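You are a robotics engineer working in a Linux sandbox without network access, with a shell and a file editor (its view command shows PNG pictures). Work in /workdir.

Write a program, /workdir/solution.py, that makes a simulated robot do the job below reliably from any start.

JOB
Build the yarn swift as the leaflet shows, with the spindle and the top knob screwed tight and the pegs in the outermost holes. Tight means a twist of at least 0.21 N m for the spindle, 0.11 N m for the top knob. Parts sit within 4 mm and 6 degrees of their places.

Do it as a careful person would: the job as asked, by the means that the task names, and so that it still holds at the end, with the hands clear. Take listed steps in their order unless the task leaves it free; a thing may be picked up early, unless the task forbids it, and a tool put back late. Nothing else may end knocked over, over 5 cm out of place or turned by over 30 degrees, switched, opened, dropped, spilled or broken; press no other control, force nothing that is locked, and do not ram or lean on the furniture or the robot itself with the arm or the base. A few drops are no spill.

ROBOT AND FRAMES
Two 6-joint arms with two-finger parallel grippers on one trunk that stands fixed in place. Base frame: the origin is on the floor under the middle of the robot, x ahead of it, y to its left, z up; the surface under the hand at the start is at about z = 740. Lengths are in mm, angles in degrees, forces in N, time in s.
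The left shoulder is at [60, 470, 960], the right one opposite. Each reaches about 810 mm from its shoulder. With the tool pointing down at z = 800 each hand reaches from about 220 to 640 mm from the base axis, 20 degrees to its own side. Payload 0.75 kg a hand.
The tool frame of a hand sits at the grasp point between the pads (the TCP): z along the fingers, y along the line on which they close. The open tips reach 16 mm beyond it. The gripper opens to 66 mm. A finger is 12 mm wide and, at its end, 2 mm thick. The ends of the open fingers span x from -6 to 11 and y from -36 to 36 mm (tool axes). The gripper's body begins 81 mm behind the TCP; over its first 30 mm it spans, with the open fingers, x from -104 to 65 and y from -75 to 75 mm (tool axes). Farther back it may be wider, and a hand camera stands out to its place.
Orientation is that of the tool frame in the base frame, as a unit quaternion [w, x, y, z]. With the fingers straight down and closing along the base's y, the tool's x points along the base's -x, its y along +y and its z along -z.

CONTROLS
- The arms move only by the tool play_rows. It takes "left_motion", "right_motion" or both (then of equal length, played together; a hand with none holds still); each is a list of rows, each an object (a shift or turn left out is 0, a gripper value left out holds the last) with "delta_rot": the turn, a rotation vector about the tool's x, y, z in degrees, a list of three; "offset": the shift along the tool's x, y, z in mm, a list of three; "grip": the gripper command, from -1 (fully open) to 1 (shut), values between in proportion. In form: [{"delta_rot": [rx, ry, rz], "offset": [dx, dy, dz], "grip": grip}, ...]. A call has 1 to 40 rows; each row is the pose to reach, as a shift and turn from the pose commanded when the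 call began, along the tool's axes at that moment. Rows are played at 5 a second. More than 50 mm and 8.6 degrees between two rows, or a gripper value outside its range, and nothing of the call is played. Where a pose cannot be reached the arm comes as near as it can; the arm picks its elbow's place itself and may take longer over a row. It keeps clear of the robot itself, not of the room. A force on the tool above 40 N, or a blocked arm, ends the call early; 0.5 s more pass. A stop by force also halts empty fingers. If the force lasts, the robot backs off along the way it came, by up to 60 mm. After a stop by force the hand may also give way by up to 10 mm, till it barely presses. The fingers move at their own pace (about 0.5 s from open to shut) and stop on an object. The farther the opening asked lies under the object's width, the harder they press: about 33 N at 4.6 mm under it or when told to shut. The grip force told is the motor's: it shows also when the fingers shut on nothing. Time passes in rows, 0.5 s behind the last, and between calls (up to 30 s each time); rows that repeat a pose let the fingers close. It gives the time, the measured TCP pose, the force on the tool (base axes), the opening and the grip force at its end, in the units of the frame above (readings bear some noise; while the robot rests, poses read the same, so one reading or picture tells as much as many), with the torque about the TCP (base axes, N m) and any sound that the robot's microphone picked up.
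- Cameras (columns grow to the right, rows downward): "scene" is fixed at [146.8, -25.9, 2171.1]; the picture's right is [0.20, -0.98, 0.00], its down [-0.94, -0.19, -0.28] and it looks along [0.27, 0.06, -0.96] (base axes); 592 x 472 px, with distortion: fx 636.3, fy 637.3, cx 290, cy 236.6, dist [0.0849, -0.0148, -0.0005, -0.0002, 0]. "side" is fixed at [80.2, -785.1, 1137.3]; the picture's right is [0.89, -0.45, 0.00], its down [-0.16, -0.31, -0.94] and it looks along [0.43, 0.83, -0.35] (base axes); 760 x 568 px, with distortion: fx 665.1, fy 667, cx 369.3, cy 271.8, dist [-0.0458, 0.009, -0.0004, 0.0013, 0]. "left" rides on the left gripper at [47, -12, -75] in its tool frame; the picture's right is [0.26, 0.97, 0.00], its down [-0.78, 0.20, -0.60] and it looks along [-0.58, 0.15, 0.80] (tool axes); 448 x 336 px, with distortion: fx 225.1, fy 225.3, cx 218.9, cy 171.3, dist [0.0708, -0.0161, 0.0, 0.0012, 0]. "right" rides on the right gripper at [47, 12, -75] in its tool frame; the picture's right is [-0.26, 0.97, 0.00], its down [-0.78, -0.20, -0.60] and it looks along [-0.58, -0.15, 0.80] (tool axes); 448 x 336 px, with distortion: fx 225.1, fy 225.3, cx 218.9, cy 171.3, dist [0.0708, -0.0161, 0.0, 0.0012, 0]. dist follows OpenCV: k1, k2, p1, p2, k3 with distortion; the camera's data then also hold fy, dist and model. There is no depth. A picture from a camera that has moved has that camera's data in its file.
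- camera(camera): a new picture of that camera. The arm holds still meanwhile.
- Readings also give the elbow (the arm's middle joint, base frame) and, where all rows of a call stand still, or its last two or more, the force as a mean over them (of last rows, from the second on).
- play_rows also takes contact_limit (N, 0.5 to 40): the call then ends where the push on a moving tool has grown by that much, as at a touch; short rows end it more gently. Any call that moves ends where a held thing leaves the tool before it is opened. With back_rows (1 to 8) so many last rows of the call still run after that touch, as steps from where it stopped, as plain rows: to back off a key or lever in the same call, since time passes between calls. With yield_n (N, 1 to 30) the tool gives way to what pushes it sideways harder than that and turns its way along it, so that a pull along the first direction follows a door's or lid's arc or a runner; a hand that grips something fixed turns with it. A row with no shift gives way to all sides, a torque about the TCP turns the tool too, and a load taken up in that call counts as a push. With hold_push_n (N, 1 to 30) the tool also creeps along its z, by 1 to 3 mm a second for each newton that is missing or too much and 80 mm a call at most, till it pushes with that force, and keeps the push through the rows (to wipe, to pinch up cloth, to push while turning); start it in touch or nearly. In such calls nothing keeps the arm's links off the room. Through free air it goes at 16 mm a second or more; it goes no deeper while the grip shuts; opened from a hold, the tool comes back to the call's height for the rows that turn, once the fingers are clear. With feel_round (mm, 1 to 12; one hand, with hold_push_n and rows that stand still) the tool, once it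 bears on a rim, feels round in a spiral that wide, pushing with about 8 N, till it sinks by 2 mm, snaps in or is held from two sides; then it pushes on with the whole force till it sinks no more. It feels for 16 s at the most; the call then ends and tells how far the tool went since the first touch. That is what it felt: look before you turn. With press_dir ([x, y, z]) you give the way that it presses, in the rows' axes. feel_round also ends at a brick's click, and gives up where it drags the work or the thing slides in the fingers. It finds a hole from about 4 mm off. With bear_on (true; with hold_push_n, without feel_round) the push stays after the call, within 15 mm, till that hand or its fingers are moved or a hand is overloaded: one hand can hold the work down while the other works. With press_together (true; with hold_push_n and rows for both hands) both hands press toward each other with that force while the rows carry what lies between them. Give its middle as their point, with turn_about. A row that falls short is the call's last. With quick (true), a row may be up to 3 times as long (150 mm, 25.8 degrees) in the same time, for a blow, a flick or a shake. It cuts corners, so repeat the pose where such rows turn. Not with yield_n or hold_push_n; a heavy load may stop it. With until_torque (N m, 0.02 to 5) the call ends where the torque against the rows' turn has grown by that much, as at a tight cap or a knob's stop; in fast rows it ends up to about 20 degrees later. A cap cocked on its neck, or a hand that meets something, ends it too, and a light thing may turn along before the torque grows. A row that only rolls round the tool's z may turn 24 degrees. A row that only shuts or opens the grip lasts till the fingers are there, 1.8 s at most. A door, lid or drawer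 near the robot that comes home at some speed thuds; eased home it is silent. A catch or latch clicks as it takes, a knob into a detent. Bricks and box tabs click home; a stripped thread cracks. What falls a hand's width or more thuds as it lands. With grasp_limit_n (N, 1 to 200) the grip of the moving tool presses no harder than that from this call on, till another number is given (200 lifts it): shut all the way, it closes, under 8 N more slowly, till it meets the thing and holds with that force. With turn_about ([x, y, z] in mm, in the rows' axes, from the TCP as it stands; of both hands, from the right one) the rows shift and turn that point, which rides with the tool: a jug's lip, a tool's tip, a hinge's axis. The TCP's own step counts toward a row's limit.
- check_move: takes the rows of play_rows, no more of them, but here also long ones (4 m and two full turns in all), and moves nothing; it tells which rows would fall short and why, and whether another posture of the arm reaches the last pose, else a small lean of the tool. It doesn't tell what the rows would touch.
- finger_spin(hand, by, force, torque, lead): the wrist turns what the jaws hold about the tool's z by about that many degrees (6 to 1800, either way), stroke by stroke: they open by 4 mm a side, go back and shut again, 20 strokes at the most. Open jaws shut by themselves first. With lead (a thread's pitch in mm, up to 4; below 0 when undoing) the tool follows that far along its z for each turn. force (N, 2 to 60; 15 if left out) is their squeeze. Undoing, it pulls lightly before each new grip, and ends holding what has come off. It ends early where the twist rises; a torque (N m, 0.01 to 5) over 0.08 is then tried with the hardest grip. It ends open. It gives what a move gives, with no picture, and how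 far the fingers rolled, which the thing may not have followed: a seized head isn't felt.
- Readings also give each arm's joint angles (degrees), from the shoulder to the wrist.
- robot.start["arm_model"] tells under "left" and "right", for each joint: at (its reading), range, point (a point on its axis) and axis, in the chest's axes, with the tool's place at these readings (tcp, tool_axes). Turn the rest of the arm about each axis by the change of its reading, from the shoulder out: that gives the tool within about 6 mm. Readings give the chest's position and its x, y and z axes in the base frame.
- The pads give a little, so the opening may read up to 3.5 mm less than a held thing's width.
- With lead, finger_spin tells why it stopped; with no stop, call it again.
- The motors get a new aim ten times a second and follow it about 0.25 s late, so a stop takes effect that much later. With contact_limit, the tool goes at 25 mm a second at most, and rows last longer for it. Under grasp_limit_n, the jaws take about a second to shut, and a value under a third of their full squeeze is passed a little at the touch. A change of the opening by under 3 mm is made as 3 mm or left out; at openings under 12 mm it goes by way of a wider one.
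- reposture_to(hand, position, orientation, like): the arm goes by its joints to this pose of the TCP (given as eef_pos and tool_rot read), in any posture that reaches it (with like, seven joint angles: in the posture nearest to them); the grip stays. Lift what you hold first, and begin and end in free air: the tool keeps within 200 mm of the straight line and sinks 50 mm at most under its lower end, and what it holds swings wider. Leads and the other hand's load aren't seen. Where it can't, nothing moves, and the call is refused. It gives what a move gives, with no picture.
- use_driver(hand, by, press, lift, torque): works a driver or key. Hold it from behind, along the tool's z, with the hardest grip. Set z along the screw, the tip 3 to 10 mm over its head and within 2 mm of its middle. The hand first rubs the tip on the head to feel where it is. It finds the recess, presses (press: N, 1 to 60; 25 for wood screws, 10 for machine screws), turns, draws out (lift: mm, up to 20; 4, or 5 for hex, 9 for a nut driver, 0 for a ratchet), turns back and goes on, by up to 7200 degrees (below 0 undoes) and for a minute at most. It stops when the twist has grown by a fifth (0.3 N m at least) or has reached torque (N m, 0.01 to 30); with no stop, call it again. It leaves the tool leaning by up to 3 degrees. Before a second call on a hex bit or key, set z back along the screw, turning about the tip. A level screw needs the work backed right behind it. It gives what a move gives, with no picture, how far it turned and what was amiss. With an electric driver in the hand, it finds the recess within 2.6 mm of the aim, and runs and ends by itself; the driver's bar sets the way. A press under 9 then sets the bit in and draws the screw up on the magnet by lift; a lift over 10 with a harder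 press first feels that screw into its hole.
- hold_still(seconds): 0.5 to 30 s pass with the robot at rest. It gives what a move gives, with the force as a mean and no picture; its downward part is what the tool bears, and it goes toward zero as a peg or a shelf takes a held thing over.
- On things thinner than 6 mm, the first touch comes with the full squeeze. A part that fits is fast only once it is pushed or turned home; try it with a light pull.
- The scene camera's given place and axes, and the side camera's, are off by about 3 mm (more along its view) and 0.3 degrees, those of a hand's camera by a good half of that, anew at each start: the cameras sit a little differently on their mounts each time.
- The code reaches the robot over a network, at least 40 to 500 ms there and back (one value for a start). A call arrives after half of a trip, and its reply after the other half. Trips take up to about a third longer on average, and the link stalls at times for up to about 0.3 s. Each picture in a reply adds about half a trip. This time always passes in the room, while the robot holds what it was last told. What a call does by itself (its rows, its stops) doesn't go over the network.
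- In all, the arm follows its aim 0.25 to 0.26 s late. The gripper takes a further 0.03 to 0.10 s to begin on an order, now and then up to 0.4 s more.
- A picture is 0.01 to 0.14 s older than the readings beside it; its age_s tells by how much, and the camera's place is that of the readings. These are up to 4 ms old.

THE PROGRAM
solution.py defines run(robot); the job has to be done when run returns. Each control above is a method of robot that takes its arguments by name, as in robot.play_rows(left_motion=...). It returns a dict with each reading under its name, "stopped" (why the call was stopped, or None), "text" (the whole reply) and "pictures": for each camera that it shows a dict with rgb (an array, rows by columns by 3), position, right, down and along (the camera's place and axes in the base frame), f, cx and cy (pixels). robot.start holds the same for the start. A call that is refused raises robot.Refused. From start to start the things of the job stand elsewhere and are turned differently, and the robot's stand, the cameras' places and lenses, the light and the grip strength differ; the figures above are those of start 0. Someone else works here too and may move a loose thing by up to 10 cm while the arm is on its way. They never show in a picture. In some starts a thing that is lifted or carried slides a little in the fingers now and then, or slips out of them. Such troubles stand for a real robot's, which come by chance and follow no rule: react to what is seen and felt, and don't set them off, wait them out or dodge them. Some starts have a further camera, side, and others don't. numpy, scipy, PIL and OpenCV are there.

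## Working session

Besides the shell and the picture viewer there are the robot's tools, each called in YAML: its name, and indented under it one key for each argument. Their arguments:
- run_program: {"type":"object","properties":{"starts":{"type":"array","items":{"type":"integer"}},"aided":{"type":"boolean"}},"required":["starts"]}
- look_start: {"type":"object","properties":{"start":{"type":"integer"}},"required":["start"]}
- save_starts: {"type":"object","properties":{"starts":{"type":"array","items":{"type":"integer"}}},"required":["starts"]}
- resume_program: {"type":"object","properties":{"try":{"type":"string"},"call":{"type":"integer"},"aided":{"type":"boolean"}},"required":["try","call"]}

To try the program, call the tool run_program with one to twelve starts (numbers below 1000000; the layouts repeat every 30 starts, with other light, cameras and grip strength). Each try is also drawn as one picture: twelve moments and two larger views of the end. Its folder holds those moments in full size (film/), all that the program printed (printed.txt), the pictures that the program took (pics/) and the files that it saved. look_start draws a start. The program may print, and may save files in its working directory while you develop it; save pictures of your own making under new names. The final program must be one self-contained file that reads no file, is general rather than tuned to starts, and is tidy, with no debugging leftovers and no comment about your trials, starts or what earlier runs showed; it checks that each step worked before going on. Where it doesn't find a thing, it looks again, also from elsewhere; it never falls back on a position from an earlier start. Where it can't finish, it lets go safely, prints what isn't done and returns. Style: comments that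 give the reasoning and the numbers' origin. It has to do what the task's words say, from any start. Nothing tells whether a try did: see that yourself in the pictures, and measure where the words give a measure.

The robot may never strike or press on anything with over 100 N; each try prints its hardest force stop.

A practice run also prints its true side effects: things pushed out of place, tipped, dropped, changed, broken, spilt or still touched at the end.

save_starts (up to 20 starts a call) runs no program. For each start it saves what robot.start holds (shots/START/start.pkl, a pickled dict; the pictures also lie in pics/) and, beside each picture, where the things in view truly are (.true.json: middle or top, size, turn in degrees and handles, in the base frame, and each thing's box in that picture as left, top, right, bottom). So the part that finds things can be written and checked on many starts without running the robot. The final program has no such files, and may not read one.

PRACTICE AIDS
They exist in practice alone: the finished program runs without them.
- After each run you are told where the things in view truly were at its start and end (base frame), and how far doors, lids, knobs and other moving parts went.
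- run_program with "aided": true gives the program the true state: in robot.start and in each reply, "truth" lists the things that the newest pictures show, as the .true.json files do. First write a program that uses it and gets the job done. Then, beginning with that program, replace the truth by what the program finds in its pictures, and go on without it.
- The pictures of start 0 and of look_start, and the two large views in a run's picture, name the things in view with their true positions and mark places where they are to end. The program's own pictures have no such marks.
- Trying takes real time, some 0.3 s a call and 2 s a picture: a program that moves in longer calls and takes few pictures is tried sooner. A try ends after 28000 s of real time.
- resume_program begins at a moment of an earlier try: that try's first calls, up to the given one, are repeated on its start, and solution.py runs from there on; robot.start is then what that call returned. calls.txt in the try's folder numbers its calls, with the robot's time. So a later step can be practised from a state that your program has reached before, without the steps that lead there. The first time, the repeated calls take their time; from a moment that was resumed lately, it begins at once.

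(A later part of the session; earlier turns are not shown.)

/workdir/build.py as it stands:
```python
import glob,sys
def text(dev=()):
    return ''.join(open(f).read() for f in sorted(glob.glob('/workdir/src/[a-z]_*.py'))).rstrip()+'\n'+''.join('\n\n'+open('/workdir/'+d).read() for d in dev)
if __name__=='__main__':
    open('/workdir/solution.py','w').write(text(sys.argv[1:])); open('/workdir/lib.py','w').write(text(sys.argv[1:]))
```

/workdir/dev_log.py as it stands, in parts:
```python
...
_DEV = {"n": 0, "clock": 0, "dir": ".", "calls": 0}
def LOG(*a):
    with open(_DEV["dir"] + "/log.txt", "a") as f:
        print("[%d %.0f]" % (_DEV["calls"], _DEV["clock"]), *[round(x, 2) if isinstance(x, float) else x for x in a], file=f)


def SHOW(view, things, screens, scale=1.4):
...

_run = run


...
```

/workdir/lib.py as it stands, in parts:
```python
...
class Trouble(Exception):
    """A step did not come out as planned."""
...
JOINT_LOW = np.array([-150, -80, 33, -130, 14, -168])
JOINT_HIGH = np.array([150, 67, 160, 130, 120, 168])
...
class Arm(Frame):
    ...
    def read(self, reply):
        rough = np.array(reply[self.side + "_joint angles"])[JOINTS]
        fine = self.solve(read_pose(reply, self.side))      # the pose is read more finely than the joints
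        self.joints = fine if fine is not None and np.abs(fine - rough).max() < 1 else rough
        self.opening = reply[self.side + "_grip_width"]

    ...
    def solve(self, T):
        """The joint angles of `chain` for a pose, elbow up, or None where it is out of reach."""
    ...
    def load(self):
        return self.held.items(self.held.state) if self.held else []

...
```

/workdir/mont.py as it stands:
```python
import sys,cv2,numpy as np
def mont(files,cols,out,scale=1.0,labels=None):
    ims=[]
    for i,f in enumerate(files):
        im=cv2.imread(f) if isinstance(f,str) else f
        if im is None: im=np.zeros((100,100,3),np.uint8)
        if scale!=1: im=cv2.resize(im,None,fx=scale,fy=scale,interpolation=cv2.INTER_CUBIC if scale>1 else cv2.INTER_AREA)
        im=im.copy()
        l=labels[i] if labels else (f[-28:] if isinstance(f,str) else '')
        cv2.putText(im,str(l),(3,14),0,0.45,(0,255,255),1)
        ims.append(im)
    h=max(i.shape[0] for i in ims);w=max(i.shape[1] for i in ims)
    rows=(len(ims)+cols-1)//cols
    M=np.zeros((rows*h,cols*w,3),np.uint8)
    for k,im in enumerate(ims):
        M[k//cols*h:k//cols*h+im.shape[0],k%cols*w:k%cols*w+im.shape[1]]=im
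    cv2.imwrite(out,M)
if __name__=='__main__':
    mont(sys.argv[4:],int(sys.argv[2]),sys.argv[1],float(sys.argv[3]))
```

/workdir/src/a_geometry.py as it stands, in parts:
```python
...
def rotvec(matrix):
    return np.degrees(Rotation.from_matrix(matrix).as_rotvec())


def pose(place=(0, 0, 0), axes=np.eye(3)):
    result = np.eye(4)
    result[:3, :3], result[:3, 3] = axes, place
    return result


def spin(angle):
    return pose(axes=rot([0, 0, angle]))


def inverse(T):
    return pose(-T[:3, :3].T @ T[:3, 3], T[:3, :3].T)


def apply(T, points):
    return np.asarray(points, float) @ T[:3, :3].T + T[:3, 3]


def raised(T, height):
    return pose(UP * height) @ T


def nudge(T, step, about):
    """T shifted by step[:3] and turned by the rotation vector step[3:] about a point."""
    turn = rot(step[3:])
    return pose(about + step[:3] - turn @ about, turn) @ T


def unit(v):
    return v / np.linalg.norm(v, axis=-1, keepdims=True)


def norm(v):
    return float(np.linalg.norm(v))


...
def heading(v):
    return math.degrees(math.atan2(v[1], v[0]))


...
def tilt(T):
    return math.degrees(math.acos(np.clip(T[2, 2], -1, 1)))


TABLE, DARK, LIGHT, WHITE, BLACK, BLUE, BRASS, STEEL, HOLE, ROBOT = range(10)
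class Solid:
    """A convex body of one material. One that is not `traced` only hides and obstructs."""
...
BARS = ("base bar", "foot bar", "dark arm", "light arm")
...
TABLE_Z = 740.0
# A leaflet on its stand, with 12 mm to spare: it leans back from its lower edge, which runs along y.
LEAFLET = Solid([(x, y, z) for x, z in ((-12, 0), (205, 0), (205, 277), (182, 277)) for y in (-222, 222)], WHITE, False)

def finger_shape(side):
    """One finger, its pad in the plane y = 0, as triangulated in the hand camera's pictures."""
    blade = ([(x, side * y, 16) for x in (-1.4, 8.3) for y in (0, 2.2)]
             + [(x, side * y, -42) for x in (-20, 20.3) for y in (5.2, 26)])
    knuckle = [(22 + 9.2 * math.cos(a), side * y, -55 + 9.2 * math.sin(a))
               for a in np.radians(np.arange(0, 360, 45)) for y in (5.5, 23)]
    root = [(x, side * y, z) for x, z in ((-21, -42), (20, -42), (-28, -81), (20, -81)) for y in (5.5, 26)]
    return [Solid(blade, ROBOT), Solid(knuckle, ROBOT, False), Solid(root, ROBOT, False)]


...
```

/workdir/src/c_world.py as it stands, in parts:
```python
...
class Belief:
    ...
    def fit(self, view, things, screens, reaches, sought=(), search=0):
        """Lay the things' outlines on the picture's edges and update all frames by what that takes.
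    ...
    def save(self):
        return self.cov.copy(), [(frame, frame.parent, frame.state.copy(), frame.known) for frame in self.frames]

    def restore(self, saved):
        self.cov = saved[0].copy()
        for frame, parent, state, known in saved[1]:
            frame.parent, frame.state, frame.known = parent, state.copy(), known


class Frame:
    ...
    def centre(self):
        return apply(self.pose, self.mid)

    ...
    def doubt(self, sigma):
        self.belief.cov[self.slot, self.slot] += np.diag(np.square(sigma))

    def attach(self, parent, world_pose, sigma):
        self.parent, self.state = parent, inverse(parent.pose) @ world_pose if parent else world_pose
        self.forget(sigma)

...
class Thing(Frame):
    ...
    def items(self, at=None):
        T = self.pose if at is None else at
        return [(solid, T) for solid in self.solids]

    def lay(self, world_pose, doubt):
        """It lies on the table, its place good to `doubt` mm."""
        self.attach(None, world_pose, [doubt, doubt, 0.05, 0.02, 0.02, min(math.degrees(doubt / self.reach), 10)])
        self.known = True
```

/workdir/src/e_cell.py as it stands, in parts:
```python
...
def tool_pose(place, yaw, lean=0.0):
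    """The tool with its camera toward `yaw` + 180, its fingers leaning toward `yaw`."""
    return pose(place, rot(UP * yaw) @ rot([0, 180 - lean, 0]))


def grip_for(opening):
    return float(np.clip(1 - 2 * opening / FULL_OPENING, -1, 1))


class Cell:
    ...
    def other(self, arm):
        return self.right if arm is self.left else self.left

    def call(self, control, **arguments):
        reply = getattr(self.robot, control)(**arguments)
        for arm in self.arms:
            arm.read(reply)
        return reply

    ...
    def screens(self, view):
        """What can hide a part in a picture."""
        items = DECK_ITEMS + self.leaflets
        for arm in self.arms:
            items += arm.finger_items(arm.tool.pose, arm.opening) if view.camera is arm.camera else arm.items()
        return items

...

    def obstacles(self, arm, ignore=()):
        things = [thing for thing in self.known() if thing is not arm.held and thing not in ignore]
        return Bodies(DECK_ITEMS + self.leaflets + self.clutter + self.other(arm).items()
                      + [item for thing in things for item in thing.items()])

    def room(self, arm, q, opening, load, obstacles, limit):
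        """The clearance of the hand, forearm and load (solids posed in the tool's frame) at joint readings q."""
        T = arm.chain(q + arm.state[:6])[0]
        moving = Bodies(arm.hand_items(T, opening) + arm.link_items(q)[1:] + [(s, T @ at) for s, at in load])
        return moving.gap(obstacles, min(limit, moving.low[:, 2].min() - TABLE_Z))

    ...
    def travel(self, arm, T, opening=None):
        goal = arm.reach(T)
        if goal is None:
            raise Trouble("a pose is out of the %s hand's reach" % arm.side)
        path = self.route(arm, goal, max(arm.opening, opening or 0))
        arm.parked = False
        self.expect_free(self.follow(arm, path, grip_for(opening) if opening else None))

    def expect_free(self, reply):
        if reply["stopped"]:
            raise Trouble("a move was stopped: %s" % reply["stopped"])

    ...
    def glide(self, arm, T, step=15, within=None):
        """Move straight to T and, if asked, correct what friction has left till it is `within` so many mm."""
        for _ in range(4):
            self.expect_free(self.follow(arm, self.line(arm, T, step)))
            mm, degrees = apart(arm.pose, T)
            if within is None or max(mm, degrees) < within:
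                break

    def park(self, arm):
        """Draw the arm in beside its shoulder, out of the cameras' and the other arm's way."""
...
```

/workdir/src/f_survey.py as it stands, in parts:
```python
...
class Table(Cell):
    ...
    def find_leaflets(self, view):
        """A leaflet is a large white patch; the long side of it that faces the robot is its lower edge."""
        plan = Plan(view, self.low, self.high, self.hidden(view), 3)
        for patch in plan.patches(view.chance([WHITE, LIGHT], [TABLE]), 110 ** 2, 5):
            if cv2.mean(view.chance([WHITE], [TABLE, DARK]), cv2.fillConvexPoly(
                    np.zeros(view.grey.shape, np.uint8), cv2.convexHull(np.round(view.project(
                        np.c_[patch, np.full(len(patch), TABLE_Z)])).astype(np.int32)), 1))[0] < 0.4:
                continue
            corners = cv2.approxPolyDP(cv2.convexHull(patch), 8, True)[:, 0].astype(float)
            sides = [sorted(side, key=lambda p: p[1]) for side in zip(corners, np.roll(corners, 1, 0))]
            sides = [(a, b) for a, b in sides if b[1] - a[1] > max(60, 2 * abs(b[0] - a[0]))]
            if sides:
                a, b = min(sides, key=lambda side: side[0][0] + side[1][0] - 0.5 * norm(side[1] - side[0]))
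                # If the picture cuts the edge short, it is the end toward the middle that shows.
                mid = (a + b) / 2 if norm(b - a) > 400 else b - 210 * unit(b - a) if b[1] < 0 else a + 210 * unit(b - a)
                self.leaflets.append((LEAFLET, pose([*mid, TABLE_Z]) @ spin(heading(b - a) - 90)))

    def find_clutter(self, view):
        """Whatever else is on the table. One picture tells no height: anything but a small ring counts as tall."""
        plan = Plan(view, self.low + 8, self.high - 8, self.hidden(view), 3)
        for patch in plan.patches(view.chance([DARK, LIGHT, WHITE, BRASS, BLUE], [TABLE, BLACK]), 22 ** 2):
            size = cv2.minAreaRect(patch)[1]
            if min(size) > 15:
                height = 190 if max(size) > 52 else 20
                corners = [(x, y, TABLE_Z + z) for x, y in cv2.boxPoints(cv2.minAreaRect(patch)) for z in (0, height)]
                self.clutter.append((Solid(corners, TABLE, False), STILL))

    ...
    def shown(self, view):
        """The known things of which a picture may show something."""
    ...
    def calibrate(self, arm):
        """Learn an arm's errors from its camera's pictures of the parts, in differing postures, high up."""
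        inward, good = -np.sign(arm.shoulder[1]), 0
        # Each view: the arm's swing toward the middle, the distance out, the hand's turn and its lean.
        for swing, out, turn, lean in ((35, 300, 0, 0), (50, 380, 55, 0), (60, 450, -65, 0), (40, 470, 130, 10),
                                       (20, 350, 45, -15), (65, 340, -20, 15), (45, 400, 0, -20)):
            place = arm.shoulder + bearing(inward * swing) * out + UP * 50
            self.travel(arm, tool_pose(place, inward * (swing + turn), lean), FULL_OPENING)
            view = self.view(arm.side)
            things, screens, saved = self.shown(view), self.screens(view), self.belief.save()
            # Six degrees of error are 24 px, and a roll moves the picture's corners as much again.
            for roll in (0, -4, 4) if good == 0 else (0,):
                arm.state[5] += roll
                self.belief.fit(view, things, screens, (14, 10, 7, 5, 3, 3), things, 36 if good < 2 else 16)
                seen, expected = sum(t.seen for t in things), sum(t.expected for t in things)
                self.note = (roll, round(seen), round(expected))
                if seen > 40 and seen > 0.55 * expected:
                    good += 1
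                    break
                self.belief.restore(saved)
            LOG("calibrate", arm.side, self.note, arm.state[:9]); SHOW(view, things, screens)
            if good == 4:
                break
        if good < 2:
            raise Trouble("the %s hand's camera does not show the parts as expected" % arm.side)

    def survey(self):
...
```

View /workdir/v/a.png

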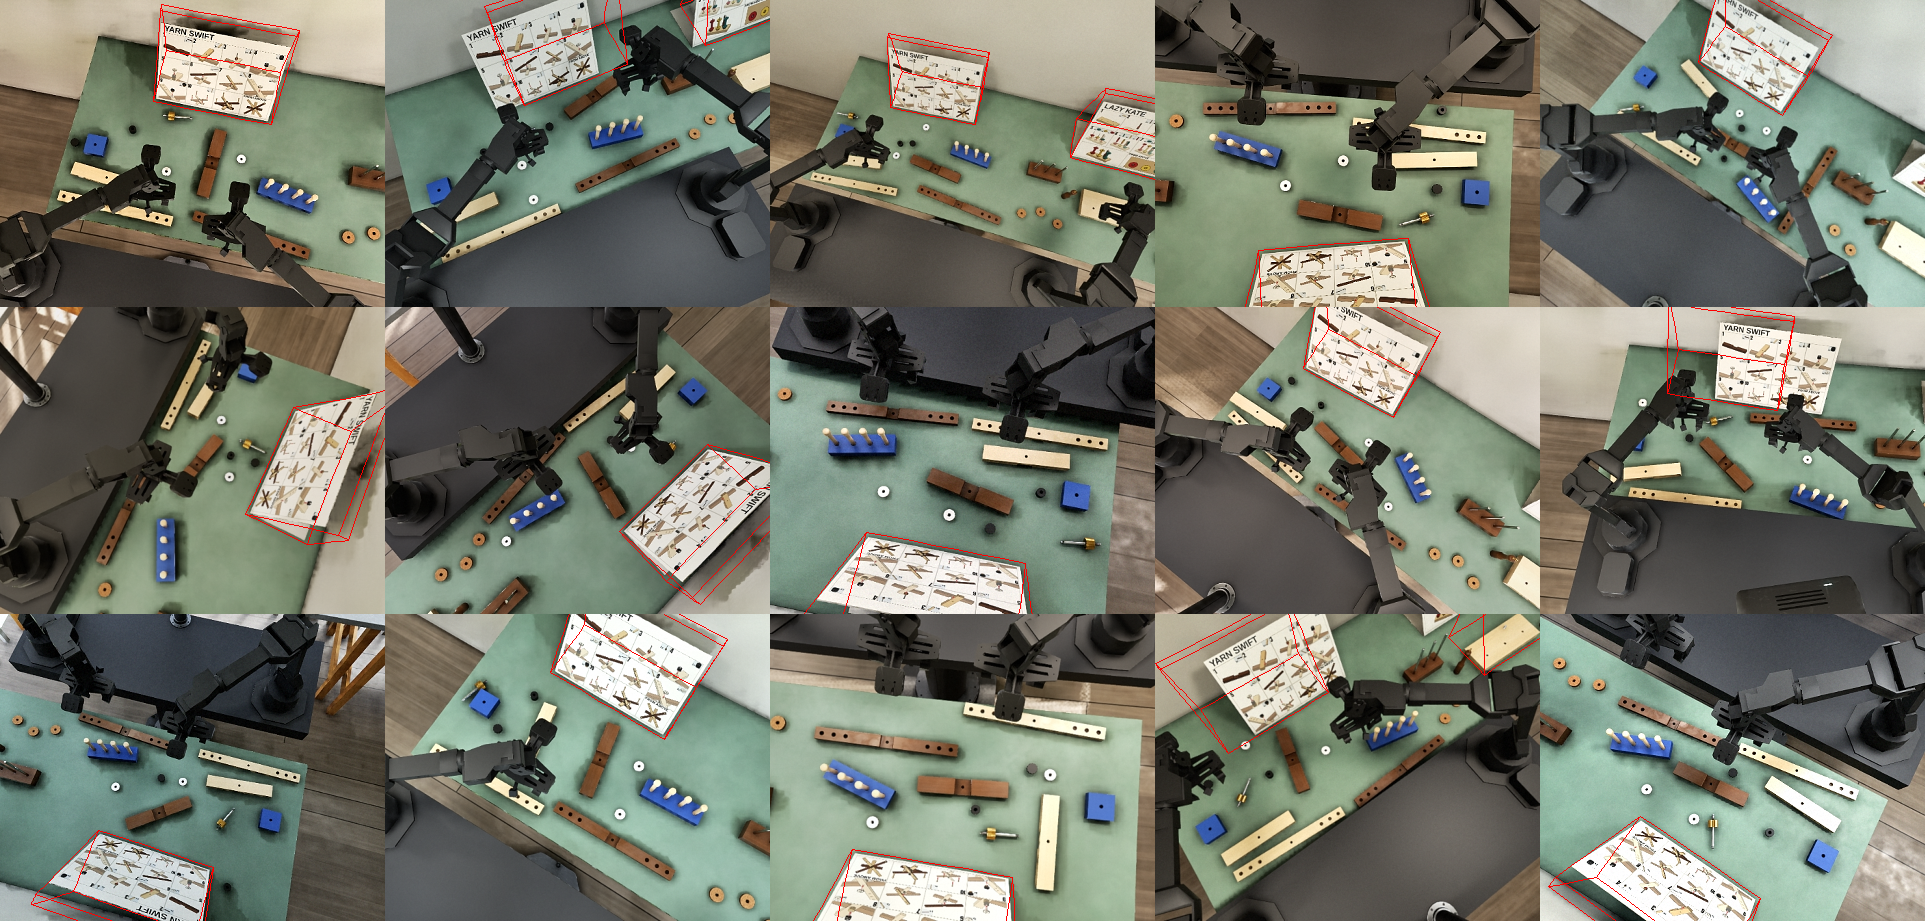

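```bash
cd /workdir && python3 - <<'EOF'
p='src/f_survey.py'; s=open(p).read()
a=s.index('            if cv2.mean(view.chance'); b=s.index('            corners = cv2.approxPolyDP')
s=s[:a]+s[b:]
a=s.index('                # If the picture cuts'); b=s.index('    def find_clutter')
s=s[:a]+'''                wedge = Solid([(x, y, z) for x, z in LEAFLET for y in (-12, norm(b - a) + 12)], WHITE, False)
                self.leaflets.append((wedge, pose([*a, TABLE_Z]) @ spin(heading(b - a) - 90)))

'''+s[b:]
s=s.replace('''            things, screens, saved = self.shown(view), self.screens(view), self.belief.save()
''','''            things, screens, saved = self.shown(view), self.screens(view), self.belief.save()
''')
open(p,'w').write(s)
p='src/a_geometry.py'; s=open(p).read()
a=s.index('# A leaflet on its stand'); b=s.index('\n\ndef finger_shape')
s=s[:a]+'''# The section (x, z) of a leaflet on its stand, with 12 mm to spare; it leans back from its lower edge.
LEAFLET = ((-12, 0), (205, 0), (205, 277), (182, 277))
'''+s[b:]
open(p,'w').write(s)
EOF
cat > src/g_hands.py <<'EOF'
# ---------------------------------------------------------------- gripping and placing

# How each kind is gripped: its width there, and the points (x, z) in it on which the pads may centre.
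# A bar is taken just beside its notch, so that the fingers stay clear of the bar that crosses it.
BITES = {"base bar": (44, [(-38, 13), (38, 13)]), "foot bar": (44, [(-38, 13), (38, 13), (-48, 13), (48, 13)]),
         "dark arm": (34, [(-30, 10), (30, 10)]), "light arm": (34, [(-33, 10), (33, 10), (-43, 10), (43, 10)]),
         "spindle": (29.5, [(0, 33)]), "spacer": (26, [(0, 11)]), "washer": (32, [(0, 5)]),
         "knob": (29.5, [(0, 18)]), "peg": (19, [(0, 109)])}
PAD_X, TIP_Z, TIP_HALF = 3.3, 16.0, 5.0        # the pad's middle line, the tip and half its width, tool axes
LEANS = (0, 12, -12, 24, -24, 34, -34, 42, -42, 50)


def backed(T, distance):
    return T @ pose([0, 0, -distance])


def grip_poses(thing, at):
    """Tool poses that grip a part at `at`, by the choice of bite and lean; the jaws always close level."""
    upright = thing.kind not in BARS and tilt(at) % 180 < 45 or tilt(at) > 135 and thing.kind not in BARS
    axis = at[:3, 0 if thing.kind in BARS else 2]
    groups = []
    for (x, z), lean in itertools.product(BITES[thing.kind][1], LEANS):
        bite = apply(at, [x, 0, z])
        sin, cos = abs(math.sin(math.radians(lean))), math.cos(math.radians(lean))
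        # The tips pass the bite by up to 9 mm, but stay 2 mm off the table.
        depth = min(9, (bite[2] - TABLE_Z - 2 - TIP_HALF * sin) / cos)
        yaws = np.arange(0, 360, 15) if upright else heading(axis) + np.array([0, 180])
        poses = [tool_pose(bite, yaw, lean) @ pose([-PAD_X, 0, depth - TIP_Z]) for yaw in yaws]
        groups += [poses] if upright else [[T] for T in poses]
    return groups


class Moved(Trouble):
    """A part is not where the plan had it."""


class Hands(Table):
    """Taking parts up and setting them down."""

    def rate(self, arm, T, opening, obstacles, rise):
        """What a working pose costs: more near the arm's limits and near other things; infinite if it won't do."""
        cost = 0
        for aim in (T, raised(T, rise), backed(T, 60)):
            q = arm.solve(aim)
            spare = -1 if q is None else np.minimum(q - JOINT_LOW, JOINT_HIGH - q).min() - 3
            if spare < 0:
                return np.inf
            room = self.room(arm, q - arm.state[:6], opening, [], obstacles, 12, False)
            if room < 2:
                return np.inf
            cost = max(cost, max(0, 1 - spare / 15) + 2 * (1 - room / 12) ** 2)
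        return cost

    def cheapest(self, arm, poses, opening, obstacles, rise):
        """The best of some poses; among equals the one with the least twist in the wrist."""
        solved = [(arm.solve(T), T) for T in poses]
        solved = [((abs(q[5]) + abs(q[3])) / 400, T) for q, T in solved if q is not None]
        best = (np.inf, None)
        for twist, T in sorted(solved, key=lambda option: option[0]):
            if twist < best[0]:
                best = min(best, (twist + self.rate(arm, T, opening, obstacles, rise), T), key=lambda option: option[0])
        return best

    def direct(self, thing, at, goal, rise, arms=None):
        """The cheapest way for one hand to take a part from `at` to `goal`: cost, arm, grip and the goal as turned."""
        width, best = BITES[thing.kind][0], (np.inf,)
        turns = (0, 180) if thing.kind in BARS else range(0, 360, 15)
        for arm in arms or self.arms:
            obstacles = self.obstacles(arm, [thing], False)
            for poses in grip_poses(thing, at):
                grip = inverse(at) @ poses[0]
                cost = sum(((180 - tilt(T)) / 40) ** 2 for T in (poses[0], goal @ grip))
                # The camera has to see the part's middle.
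                cost += 0.5 * (thing.kind in BARS and inverse(grip)[0, 3] < 0)
                if cost < best[0]:
                    taking, T = self.cheapest(arm, poses, width + 14, obstacles, 40)
                    cost += taking
                if cost < best[0]:
                    grip = inverse(at) @ T
                    setting, T = self.cheapest(arm, [goal @ spin(a) @ grip for a in turns], width + 8, obstacles, rise)
                    if cost + setting < best[0]:
                        best = (cost + setting, arm, grip, T @ inverse(grip))
        return best

    def look(self, arm, *wanted):
        """Fit what the hand camera shows; returns the picture and those of the wanted things that it fails to show."""
        view = self.view(arm.side)
        things, saved = self.shown(view), self.belief.save()
        self.belief.fit(view, things, self.screens(view), (7, 5, 3, 3))
        missing = [thing for thing in wanted if thing not in things or thing.support < 0.4]
        LOG("look", arm.side, [(t.kind, round(t.seen), round(t.expected)) for t in wanted]); SHOW(view, things, self.screens(view))
        if missing:
            self.belief.restore(saved)
        return view, missing

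    def sight(self, arm, thing):
        """Measure a part on the table from where the hand is; search the picture for it if it has been moved."""
        before = thing.centre
        if not thing.parent:
            thing.lay(thing.pose, 3)
        view, missing = self.look(arm, thing)
        if missing:
            raise Moved("the %s is not where it was" % thing.kind)
        LOG("sight", thing.kind, thing.centre - before)

    def set_jaws(self, arm, opening):
        self.expect_free(self.call("play_rows", **{arm.side + "_motion": [{"grip": grip_for(opening)}]}))

    def clasp(self, arm, thing):
        """Shut the jaws on a part, which centres it and squares it with the pads."""
        width = BITES[thing.kind][0]
        self.set_jaws(arm, 0)
        LOG("clasp", thing.kind, arm.opening)
        if not width - 5.5 < arm.opening < width + 2:
            raise Trouble("the %s is not between the jaws" % thing.kind)
        held = inverse(arm.pose) @ thing.pose
        across = held[:3, 1] if thing.kind in BARS else unit(np.cross(held[:3, 2], np.cross([0, 1, 0], held[:3, 2])))
        square = np.degrees(np.cross(across, [0, np.sign(across[1]), 0]))
        held = nudge(held, np.r_[0, 0, 0, square], np.zeros(3))
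        held[1, 3] = 0
        arm.tool.attach(arm, arm.pose, np.zeros(6))
        thing.attach(arm.tool, arm.pose @ held, [1.5, 0.5, 1.5, 1, 2.5, 1])
        arm.held = thing

    def pick(self, arm, thing, grip, rise=40):
        self.park(self.other(arm))
        self.travel(arm, backed(thing.pose @ grip, 60), BITES[thing.kind][0] + 14)
        self.sight(arm, thing)
        self.glide(arm, backed(thing.pose @ grip, 25))
        self.sight(arm, thing)
        self.glide(arm, thing.pose @ grip, 8, 1.0)
        self.clasp(arm, thing)
        self.glide(arm, raised(arm.pose, rise), 10)
        before = thing.state
        self.look(arm, thing)
        LOG("in hand", (thing.state - before)[:3, 3], rotvec(thing.state[:3, :3] @ before[:3, :3].T))

    def holding_at(self, arm, T):
        """The tool's pose that has the held part at T."""
        return T @ inverse(arm.held.state)

    def height_over(self, arm, T):
        return (arm.pose @ arm.held.state)[2, 3] - T[2, 3]

    def miss(self, arm, T):
        return ((arm.pose @ arm.held.state)[:3, 3] - T[:3, 3])

    def release(self, arm, parent, T, sigma):
        thing = arm.held
        self.set_jaws(arm, BITES[thing.kind][0] + 9)
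        arm.held = None
        thing.attach(parent, T, sigma)
        self.glide(arm, backed(arm.pose, 45), 10)

    def set_down(self, arm, goal):
        thing = arm.held
        self.travel(arm, self.holding_at(arm, raised(goal, 40)))
        thing.doubt([1, 0.2, 1, 0.3, 2, 0.3])
        self.look(arm, thing)
        self.glide(arm, self.holding_at(arm, raised(goal, 6)), 10, 1.5)
        self.glide(arm, self.holding_at(arm, raised(goal, -2.5)), 3)
        LOG("down", self.miss(arm, goal))
        self.release(arm, None, goal, [2, 2, 0.05, 0.02, 0.02, 1.5])
        self.sight(arm, thing)


EOF
python3 - <<'EOF'
p='/workdir/src/e_cell.py'; s=open(p).read()
s=s.replace('''    def obstacles(self, arm, ignore=()):''','''    def obstacles(self, arm, ignore=(), other_arm=True):''').replace("self.clutter + self.other(arm).items()","self.clutter + (self.other(arm).items() if other_arm else [])")
s=s.replace("def room(self, arm, q, opening, load, obstacles, limit):","def room(self, arm, q, opening, load, obstacles, limit, table=True):").replace("min(limit, moving.low[:, 2].min() - TABLE_Z))","min(limit, moving.low[:, 2].min() - TABLE_Z) if table else limit)")
open(p,'w').write(s)
s=open('/workdir/dev_log.py').read()
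s=s.replace("_run = run\n",'''def SAVE(c, name):
    r, c.robot = c.robot, None
    _pickle.dump(_flat(c), open(_DEV["dir"] + "/state_%s.pkl" % name, "wb"))
    c.robot = r
    LOG("SAVED", name, "after call", _DEV["calls"])


def _flat(c):
    import io

    class P(_pickle.Pickler):
        def persistent_id(self, o):
            if isinstance(o, type) and globals().get(o.__name__) is o:
                return o.__name__

        def reducer_override(self, o):
            if not isinstance(o, type) and globals().get(type(o).__name__) is type(o) and type(o).__name__ != "Rotation":
                return object.__new__, (type(o),), o.__dict__
            return NotImplemented
    f = io.BytesIO()
    P(f).dump((_DEV["calls"], c.__dict__))
    return f.getvalue()


def LOAD(robot, path, cls):
    import io

    class U(_pickle.Unpickler):
        def persistent_load(self, name):
            return globals()[name]
    c = object.__new__(cls)
    _DEV["calls"], d = U(io.BytesIO(_pickle.load(open(path, "rb")))).load()
    c.__dict__.update(d)
    c.robot = robot
    return c


_run = run
''')
open('/workdir/dev_log.py','w').write(s)
EOF
cat > x2.py <<'EOF'
def fit_on(c, arm, seat, entry, *refs):
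    thing = arm.held
    c.travel(arm, c.holding_at(arm, raised(seat(), entry + 25)))
    thing.doubt([1, 0.2, 1, 0.3, 2, 0.3])
    c.look(arm, thing, *refs)
    c.glide(arm, c.holding_at(arm, raised(seat(), entry + 8)), 8)
    c.look(arm, thing, *refs)
    for i in range(6):
        c.glide(arm, c.holding_at(arm, raised(seat(), entry + 3)), 4)
        m = c.miss(arm, raised(seat(), entry))
        LOG("hover", m, rotvec((arm.pose @ thing.state)[:3, :3] @ seat()[:3, :3].T))
        if norm(m[:2]) < 0.35:
            break
    c.glide(arm, c.holding_at(arm, raised(seat(), entry - 6)), 2)
    LOG("entry", c.miss(arm, raised(seat(), entry)))
    c.look(arm, thing, *refs)
    LOG("entry", c.miss(arm, raised(seat(), entry)))


def run(robot):
    c = Hands(robot)
    c.survey()
    SAVE(c, "survey")
    base, foot = c.part["base bar"], c.part["foot bar"]
    goal = pose([470, 190, 740]) @ spin(-45)
    plan = c.direct(base, base.pose, goal, 40)
    LOG(plan)
    _, arm, grip, goal = plan
    c.pick(arm, base, grip)
    c.set_down(arm, goal)
    SAVE(c, "base")
    plan = c.direct(foot, foot.pose, base.pose @ spin(90), 40)
    LOG(plan)
    _, arm, grip, goal = plan
    rel = inverse(base.pose) @ goal
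    c.pick(arm, foot, grip)
    seat = lambda: base.pose @ rel
    fit_on(c, arm, seat, 12, base)
    c.glide(arm, c.holding_at(arm, raised(seat(), -3)), 3)
    LOG("seat", c.miss(arm, seat()))
    base.doubt([1, 1, 0, 0, 0, 1])
    c.release(arm, base, seat(), [.5, .5, 2, .5, .5, .7])
    c.look(arm, foot, base)
    LOG(foot.state)
    SAVE(c, "foot")
EOF
python3 build.py x2.py dev_log.py; python3 -c "
import json
for t in json.load(open('shots/28/pics/000_scene.true.json'))['things']: print(t['name'],t['centre'][:2],t['yaw'],end='; ')
print()
for t in json.load(open('shots/6/pics/000_scene.true.json'))['things']: print(t['name'],t['centre'][:2],t['yaw'],end='; ')"
```

```text
swift base bar [598.0, -155.0] -93.0; swift foot bar [453.0, 102.0] 151.0; spacer [413.0, 231.0] -139.0; thick washer [391.0, -44.0] -11.0; swift arm [270.0, -211.0] 92.0; swift arm [285.0, 216.0] -90.0; thick washer [227.0, 51.0] -9.0; yarn peg [513.0, -211.0] -95.0; yarn peg [509.0, -259.0] -95.0; yarn peg [505.0, -307.0] -95.0; yarn peg [501.0, -355.0] -95.0; spindle [514.0, 239.0] 31.0; top knob [565.0, 335.0] -58.0; peg block [507.0, -283.0] -95.0; steel rod [536.0, -528.0] -90.0; cork brake ring [328.0, -520.0] -90.0; 
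swift base bar [568.0, 96.0] -96.0; swift foot bar [383.0, 363.0] -84.0; spacer [229.0, 379.0] 30.0; thick washer [496.0, -75.0] 164.0; swift arm [265.0, -143.0] 95.0; swift arm [297.0, 312.0] -92.0; thick washer [406.0, 92.0] 77.0; yarn peg [411.0, -124.0] -102.0; yarn peg [401.0, -171.0] -102.0; yarn peg [392.0, -217.0] -102.0; yarn peg [382.0, -264.0] -102.0; spindle [564.0, 322.0] -69.0; top knob [468.0, 377.0] 153.0; peg block [396.0, -194.0] -102.0; spindle block [468.0, 490.0] -90.0; leaflet [759.0, 101.0] -80.0; 
```

```bash
cd /workdir && sed -i 's/pose(\[470, 190, 740\]) @ spin(-45)/pose([480, 180, 740]) @ spin(90)/' x2.py && python3 build.py x2.py dev_log.py && cat > replay.py <<'EOF'
"""Offline: feed a run's recorded replies to the current lib. usage: replay.py rundir"""
import sys,pickle,os,shutil,lib
def records(d):
    f=open(d+'/calls.pkl','rb'); out=[]
    while True:
        try: out.append(pickle.load(f))
        except EOFError: return out
class Replay:
    Refused=RuntimeError
    def __init__(s,d):
        r=records(d); s.start,s.calls,s.i=r[0],r[1:],0
    def __getattr__(s,name):
        def f(**kw):
            if s.i>=len(s.calls): raise SystemExit('end of record')
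            n,k,r=s.calls[s.i]; s.i+=1; lib._DEV['calls']+=1; lib._DEV['n']=0; lib._DEV['clock']=r.get('clock',lib._DEV['clock'])
            if n!=name or k.get('camera')!=kw.get('camera'): raise SystemExit('diverged at %d: %s vs %s'%(s.i,n,name))
            return r
        return f
if __name__=='__main__':
    shutil.rmtree('/workdir/off',ignore_errors=True); os.makedirs('/workdir/off'); lib._DEV['dir']='/workdir/off'
    lib.run(Replay(sys.argv[1]))
EOF
```

```text
(no output)
```

run_program:
  starts: [6]

```text
start 6: the program ran to its end; ended at 148 s after 68 calls; force stops 0; side effects: none; picture: runs/008_start6/film.png
truly, at the start (base frame, mm): swift base bar middle [568.0, 96.0, 752.0], turned -96.0 degrees; swift foot bar middle [383.0, 363.0, 752.0], turned -84.0 degrees; spacer middle [229.0, 379.0, 750.0], turned 30.0 degrees; thick washer middle [496.0, -75.0, 744.0], turned 164.0 degrees; swift arm middle [265.0, -143.0, 749.0], turned 95.0 degrees; swift arm middle [297.0, 312.0, 749.0], turned -92.0 degrees; thick washer middle [406.0, 92.0, 744.0], turned 77.0 degrees; yarn peg middle [411.0, -124.0, 807.0], turned -102.0 degrees; yarn peg middle [401.0, -171.0, 807.0], turned -102.0 degrees; yarn peg middle [392.0, -217.0, 807.0], turned -102.0 degrees; yarn peg middle [382.0, -264.0, 807.0], turned -102.0 degrees; spindle middle [564.0, 322.0, 755.0], turned -69.0 degrees; top knob middle [468.0, 377.0, 752.0], turned 153.0 degrees; peg block middle [396.0, -194.0, 755.0], turned -102.0 degrees; spindle block middle [468.0, 490.0, 754.0], turned -90.0 degrees; leaflet middle [759.0, 101.0, 873.0], turned -80.0 degrees
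truly, at the end (base frame, mm): swift base bar middle [483.0, 180.0, 752.0], turned -89.0 degrees; swift foot bar middle [482.0, 178.0, 757.0], turned -179.0 degrees; spacer middle [229.0, 379.0, 750.0], turned 30.0 degrees; thick washer middle [496.0, -75.0, 744.0], turned 164.0 degrees; swift arm middle [265.0, -143.0, 749.0], turned 95.0 degrees; swift arm middle [297.0, 312.0, 749.0], turned -92.0 degrees; thick washer middle [406.0, 92.0, 744.0], turned 77.0 degrees; yarn peg middle [411.0, -124.0, 807.0], turned -102.0 degrees; yarn peg middle [401.0, -171.0, 807.0], turned -102.0 degrees; yarn peg middle [392.0, -217.0, 807.0], turned -102.0 degrees; yarn peg middle [382.0, -264.0, 807.0], turned -102.0 degrees; spindle middle [564.0, 322.0, 755.0], turned -69.0 degrees; top knob middle [468.0, 377.0, 752.0], turned 153.0 degrees; spindle block middle [468.0, 490.0, 754.0], turned -90.0 degrees; leaflet middle [759.0, 101.0, 873.0], turned -80.0 degrees; cork brake ring middle [328.0, -580.0, 744.0], turned -90.0 degrees
```

```bash
cd /workdir && grep -v -E "find |^ +\[|calibrate" runs/008_start6/log.txt | cut -c1-150; tail -3 runs/008_start6/calls.txt | cut -c1-200; cd runs/008_start6; python3 ../../mont.py ../../v/a.png 4 0.75 $(ls fit*.jpg | tail -12)
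```

```text
[25 73] SAVED survey after call 25
[25 73] (np.float64(2.381781332071497), <<run_path>.Arm object at 0x7fde83eb67b0>, array([[-0.91,  0.  , -0.41, 43.86],
[27 80] look left [('base bar', 128, 140)]
[27 80] sight base bar [-2.24  0.43  0.  ]
[29 82] look left [('base bar', 162, 174)]
[29 82] sight base bar [-0.26 -0.19  0.  ]
[34 90] clasp base bar 43.4
[36 91] look left [('base bar', 142, 149)]
[36 91] in hand [-0.16  0.   -0.  ] [ 0.13  0.32 -0.85]
[38 95] look left [('base bar', 144, 149)]
[41 100] down [-0.79 -0.42 -0.65]
[44 103] look left [('base bar', 142, 152)]
[44 103] sight base bar [-0.29  0.11  0.  ]
[44 103] SAVED base after call 44
[44 103] (np.float64(0.5009686429367687), <<run_path>.Arm object at 0x7fde83eb67b0>, array([[  1. ,  -0. ,   0. , -51.3],
[47 112] look left [('foot bar', 114, 114)]
[47 112] sight foot bar [ 0.25 -0.07  0.  ]
[49 115] look left [('foot bar', 138, 138)]
[49 115] sight foot bar [ 0.01 -0.19 -0.  ]
[52 120] clasp foot bar 43.4
[54 122] look left [('foot bar', 131, 132)]
[54 122] in hand [-0.18 -0.09  0.65] [ 0.01 -0.16 -0.16]
[56 131] look left [('foot bar', 87, 98), ('base bar', 59, 59)]
[58 133] look left [('foot bar', 93, 108), ('base bar', 62, 66)]
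[59 135] hover [-0.8   0.39  1.06] [ 0.22  0.19 -0.11]
[60 136] hover [-0.59 -0.11  1.14] [-0.01  0.09  0.  ]
[61 138] hover [-0.88  0.94  2.47] [ 0.34  0.18 -0.1 ]
[62 139] hover [-0.02  0.03  2.87] [ 0.1  -0.04 -0.11]
[63 141] entry [ 1.54 -1.56 -0.54]
[64 141] look left [('foot bar', 106, 114), ('base bar', 50, 80)]
[64 141] entry [ 1.27 -3.02 -0.19]
[65 143] seat [ 1.84 -3.08  8.29]
[68 147] look left [('foot bar', 104, 117), ('base bar', 64, 67)]
[68 147] [[-0.    1.    0.   -0.12]
[68 147] SAVED foot after call 68
[68 147] cpu 9.5
66 145.4 s play_rows
67 147.3 s play_rows
68 147.7 s camera
```

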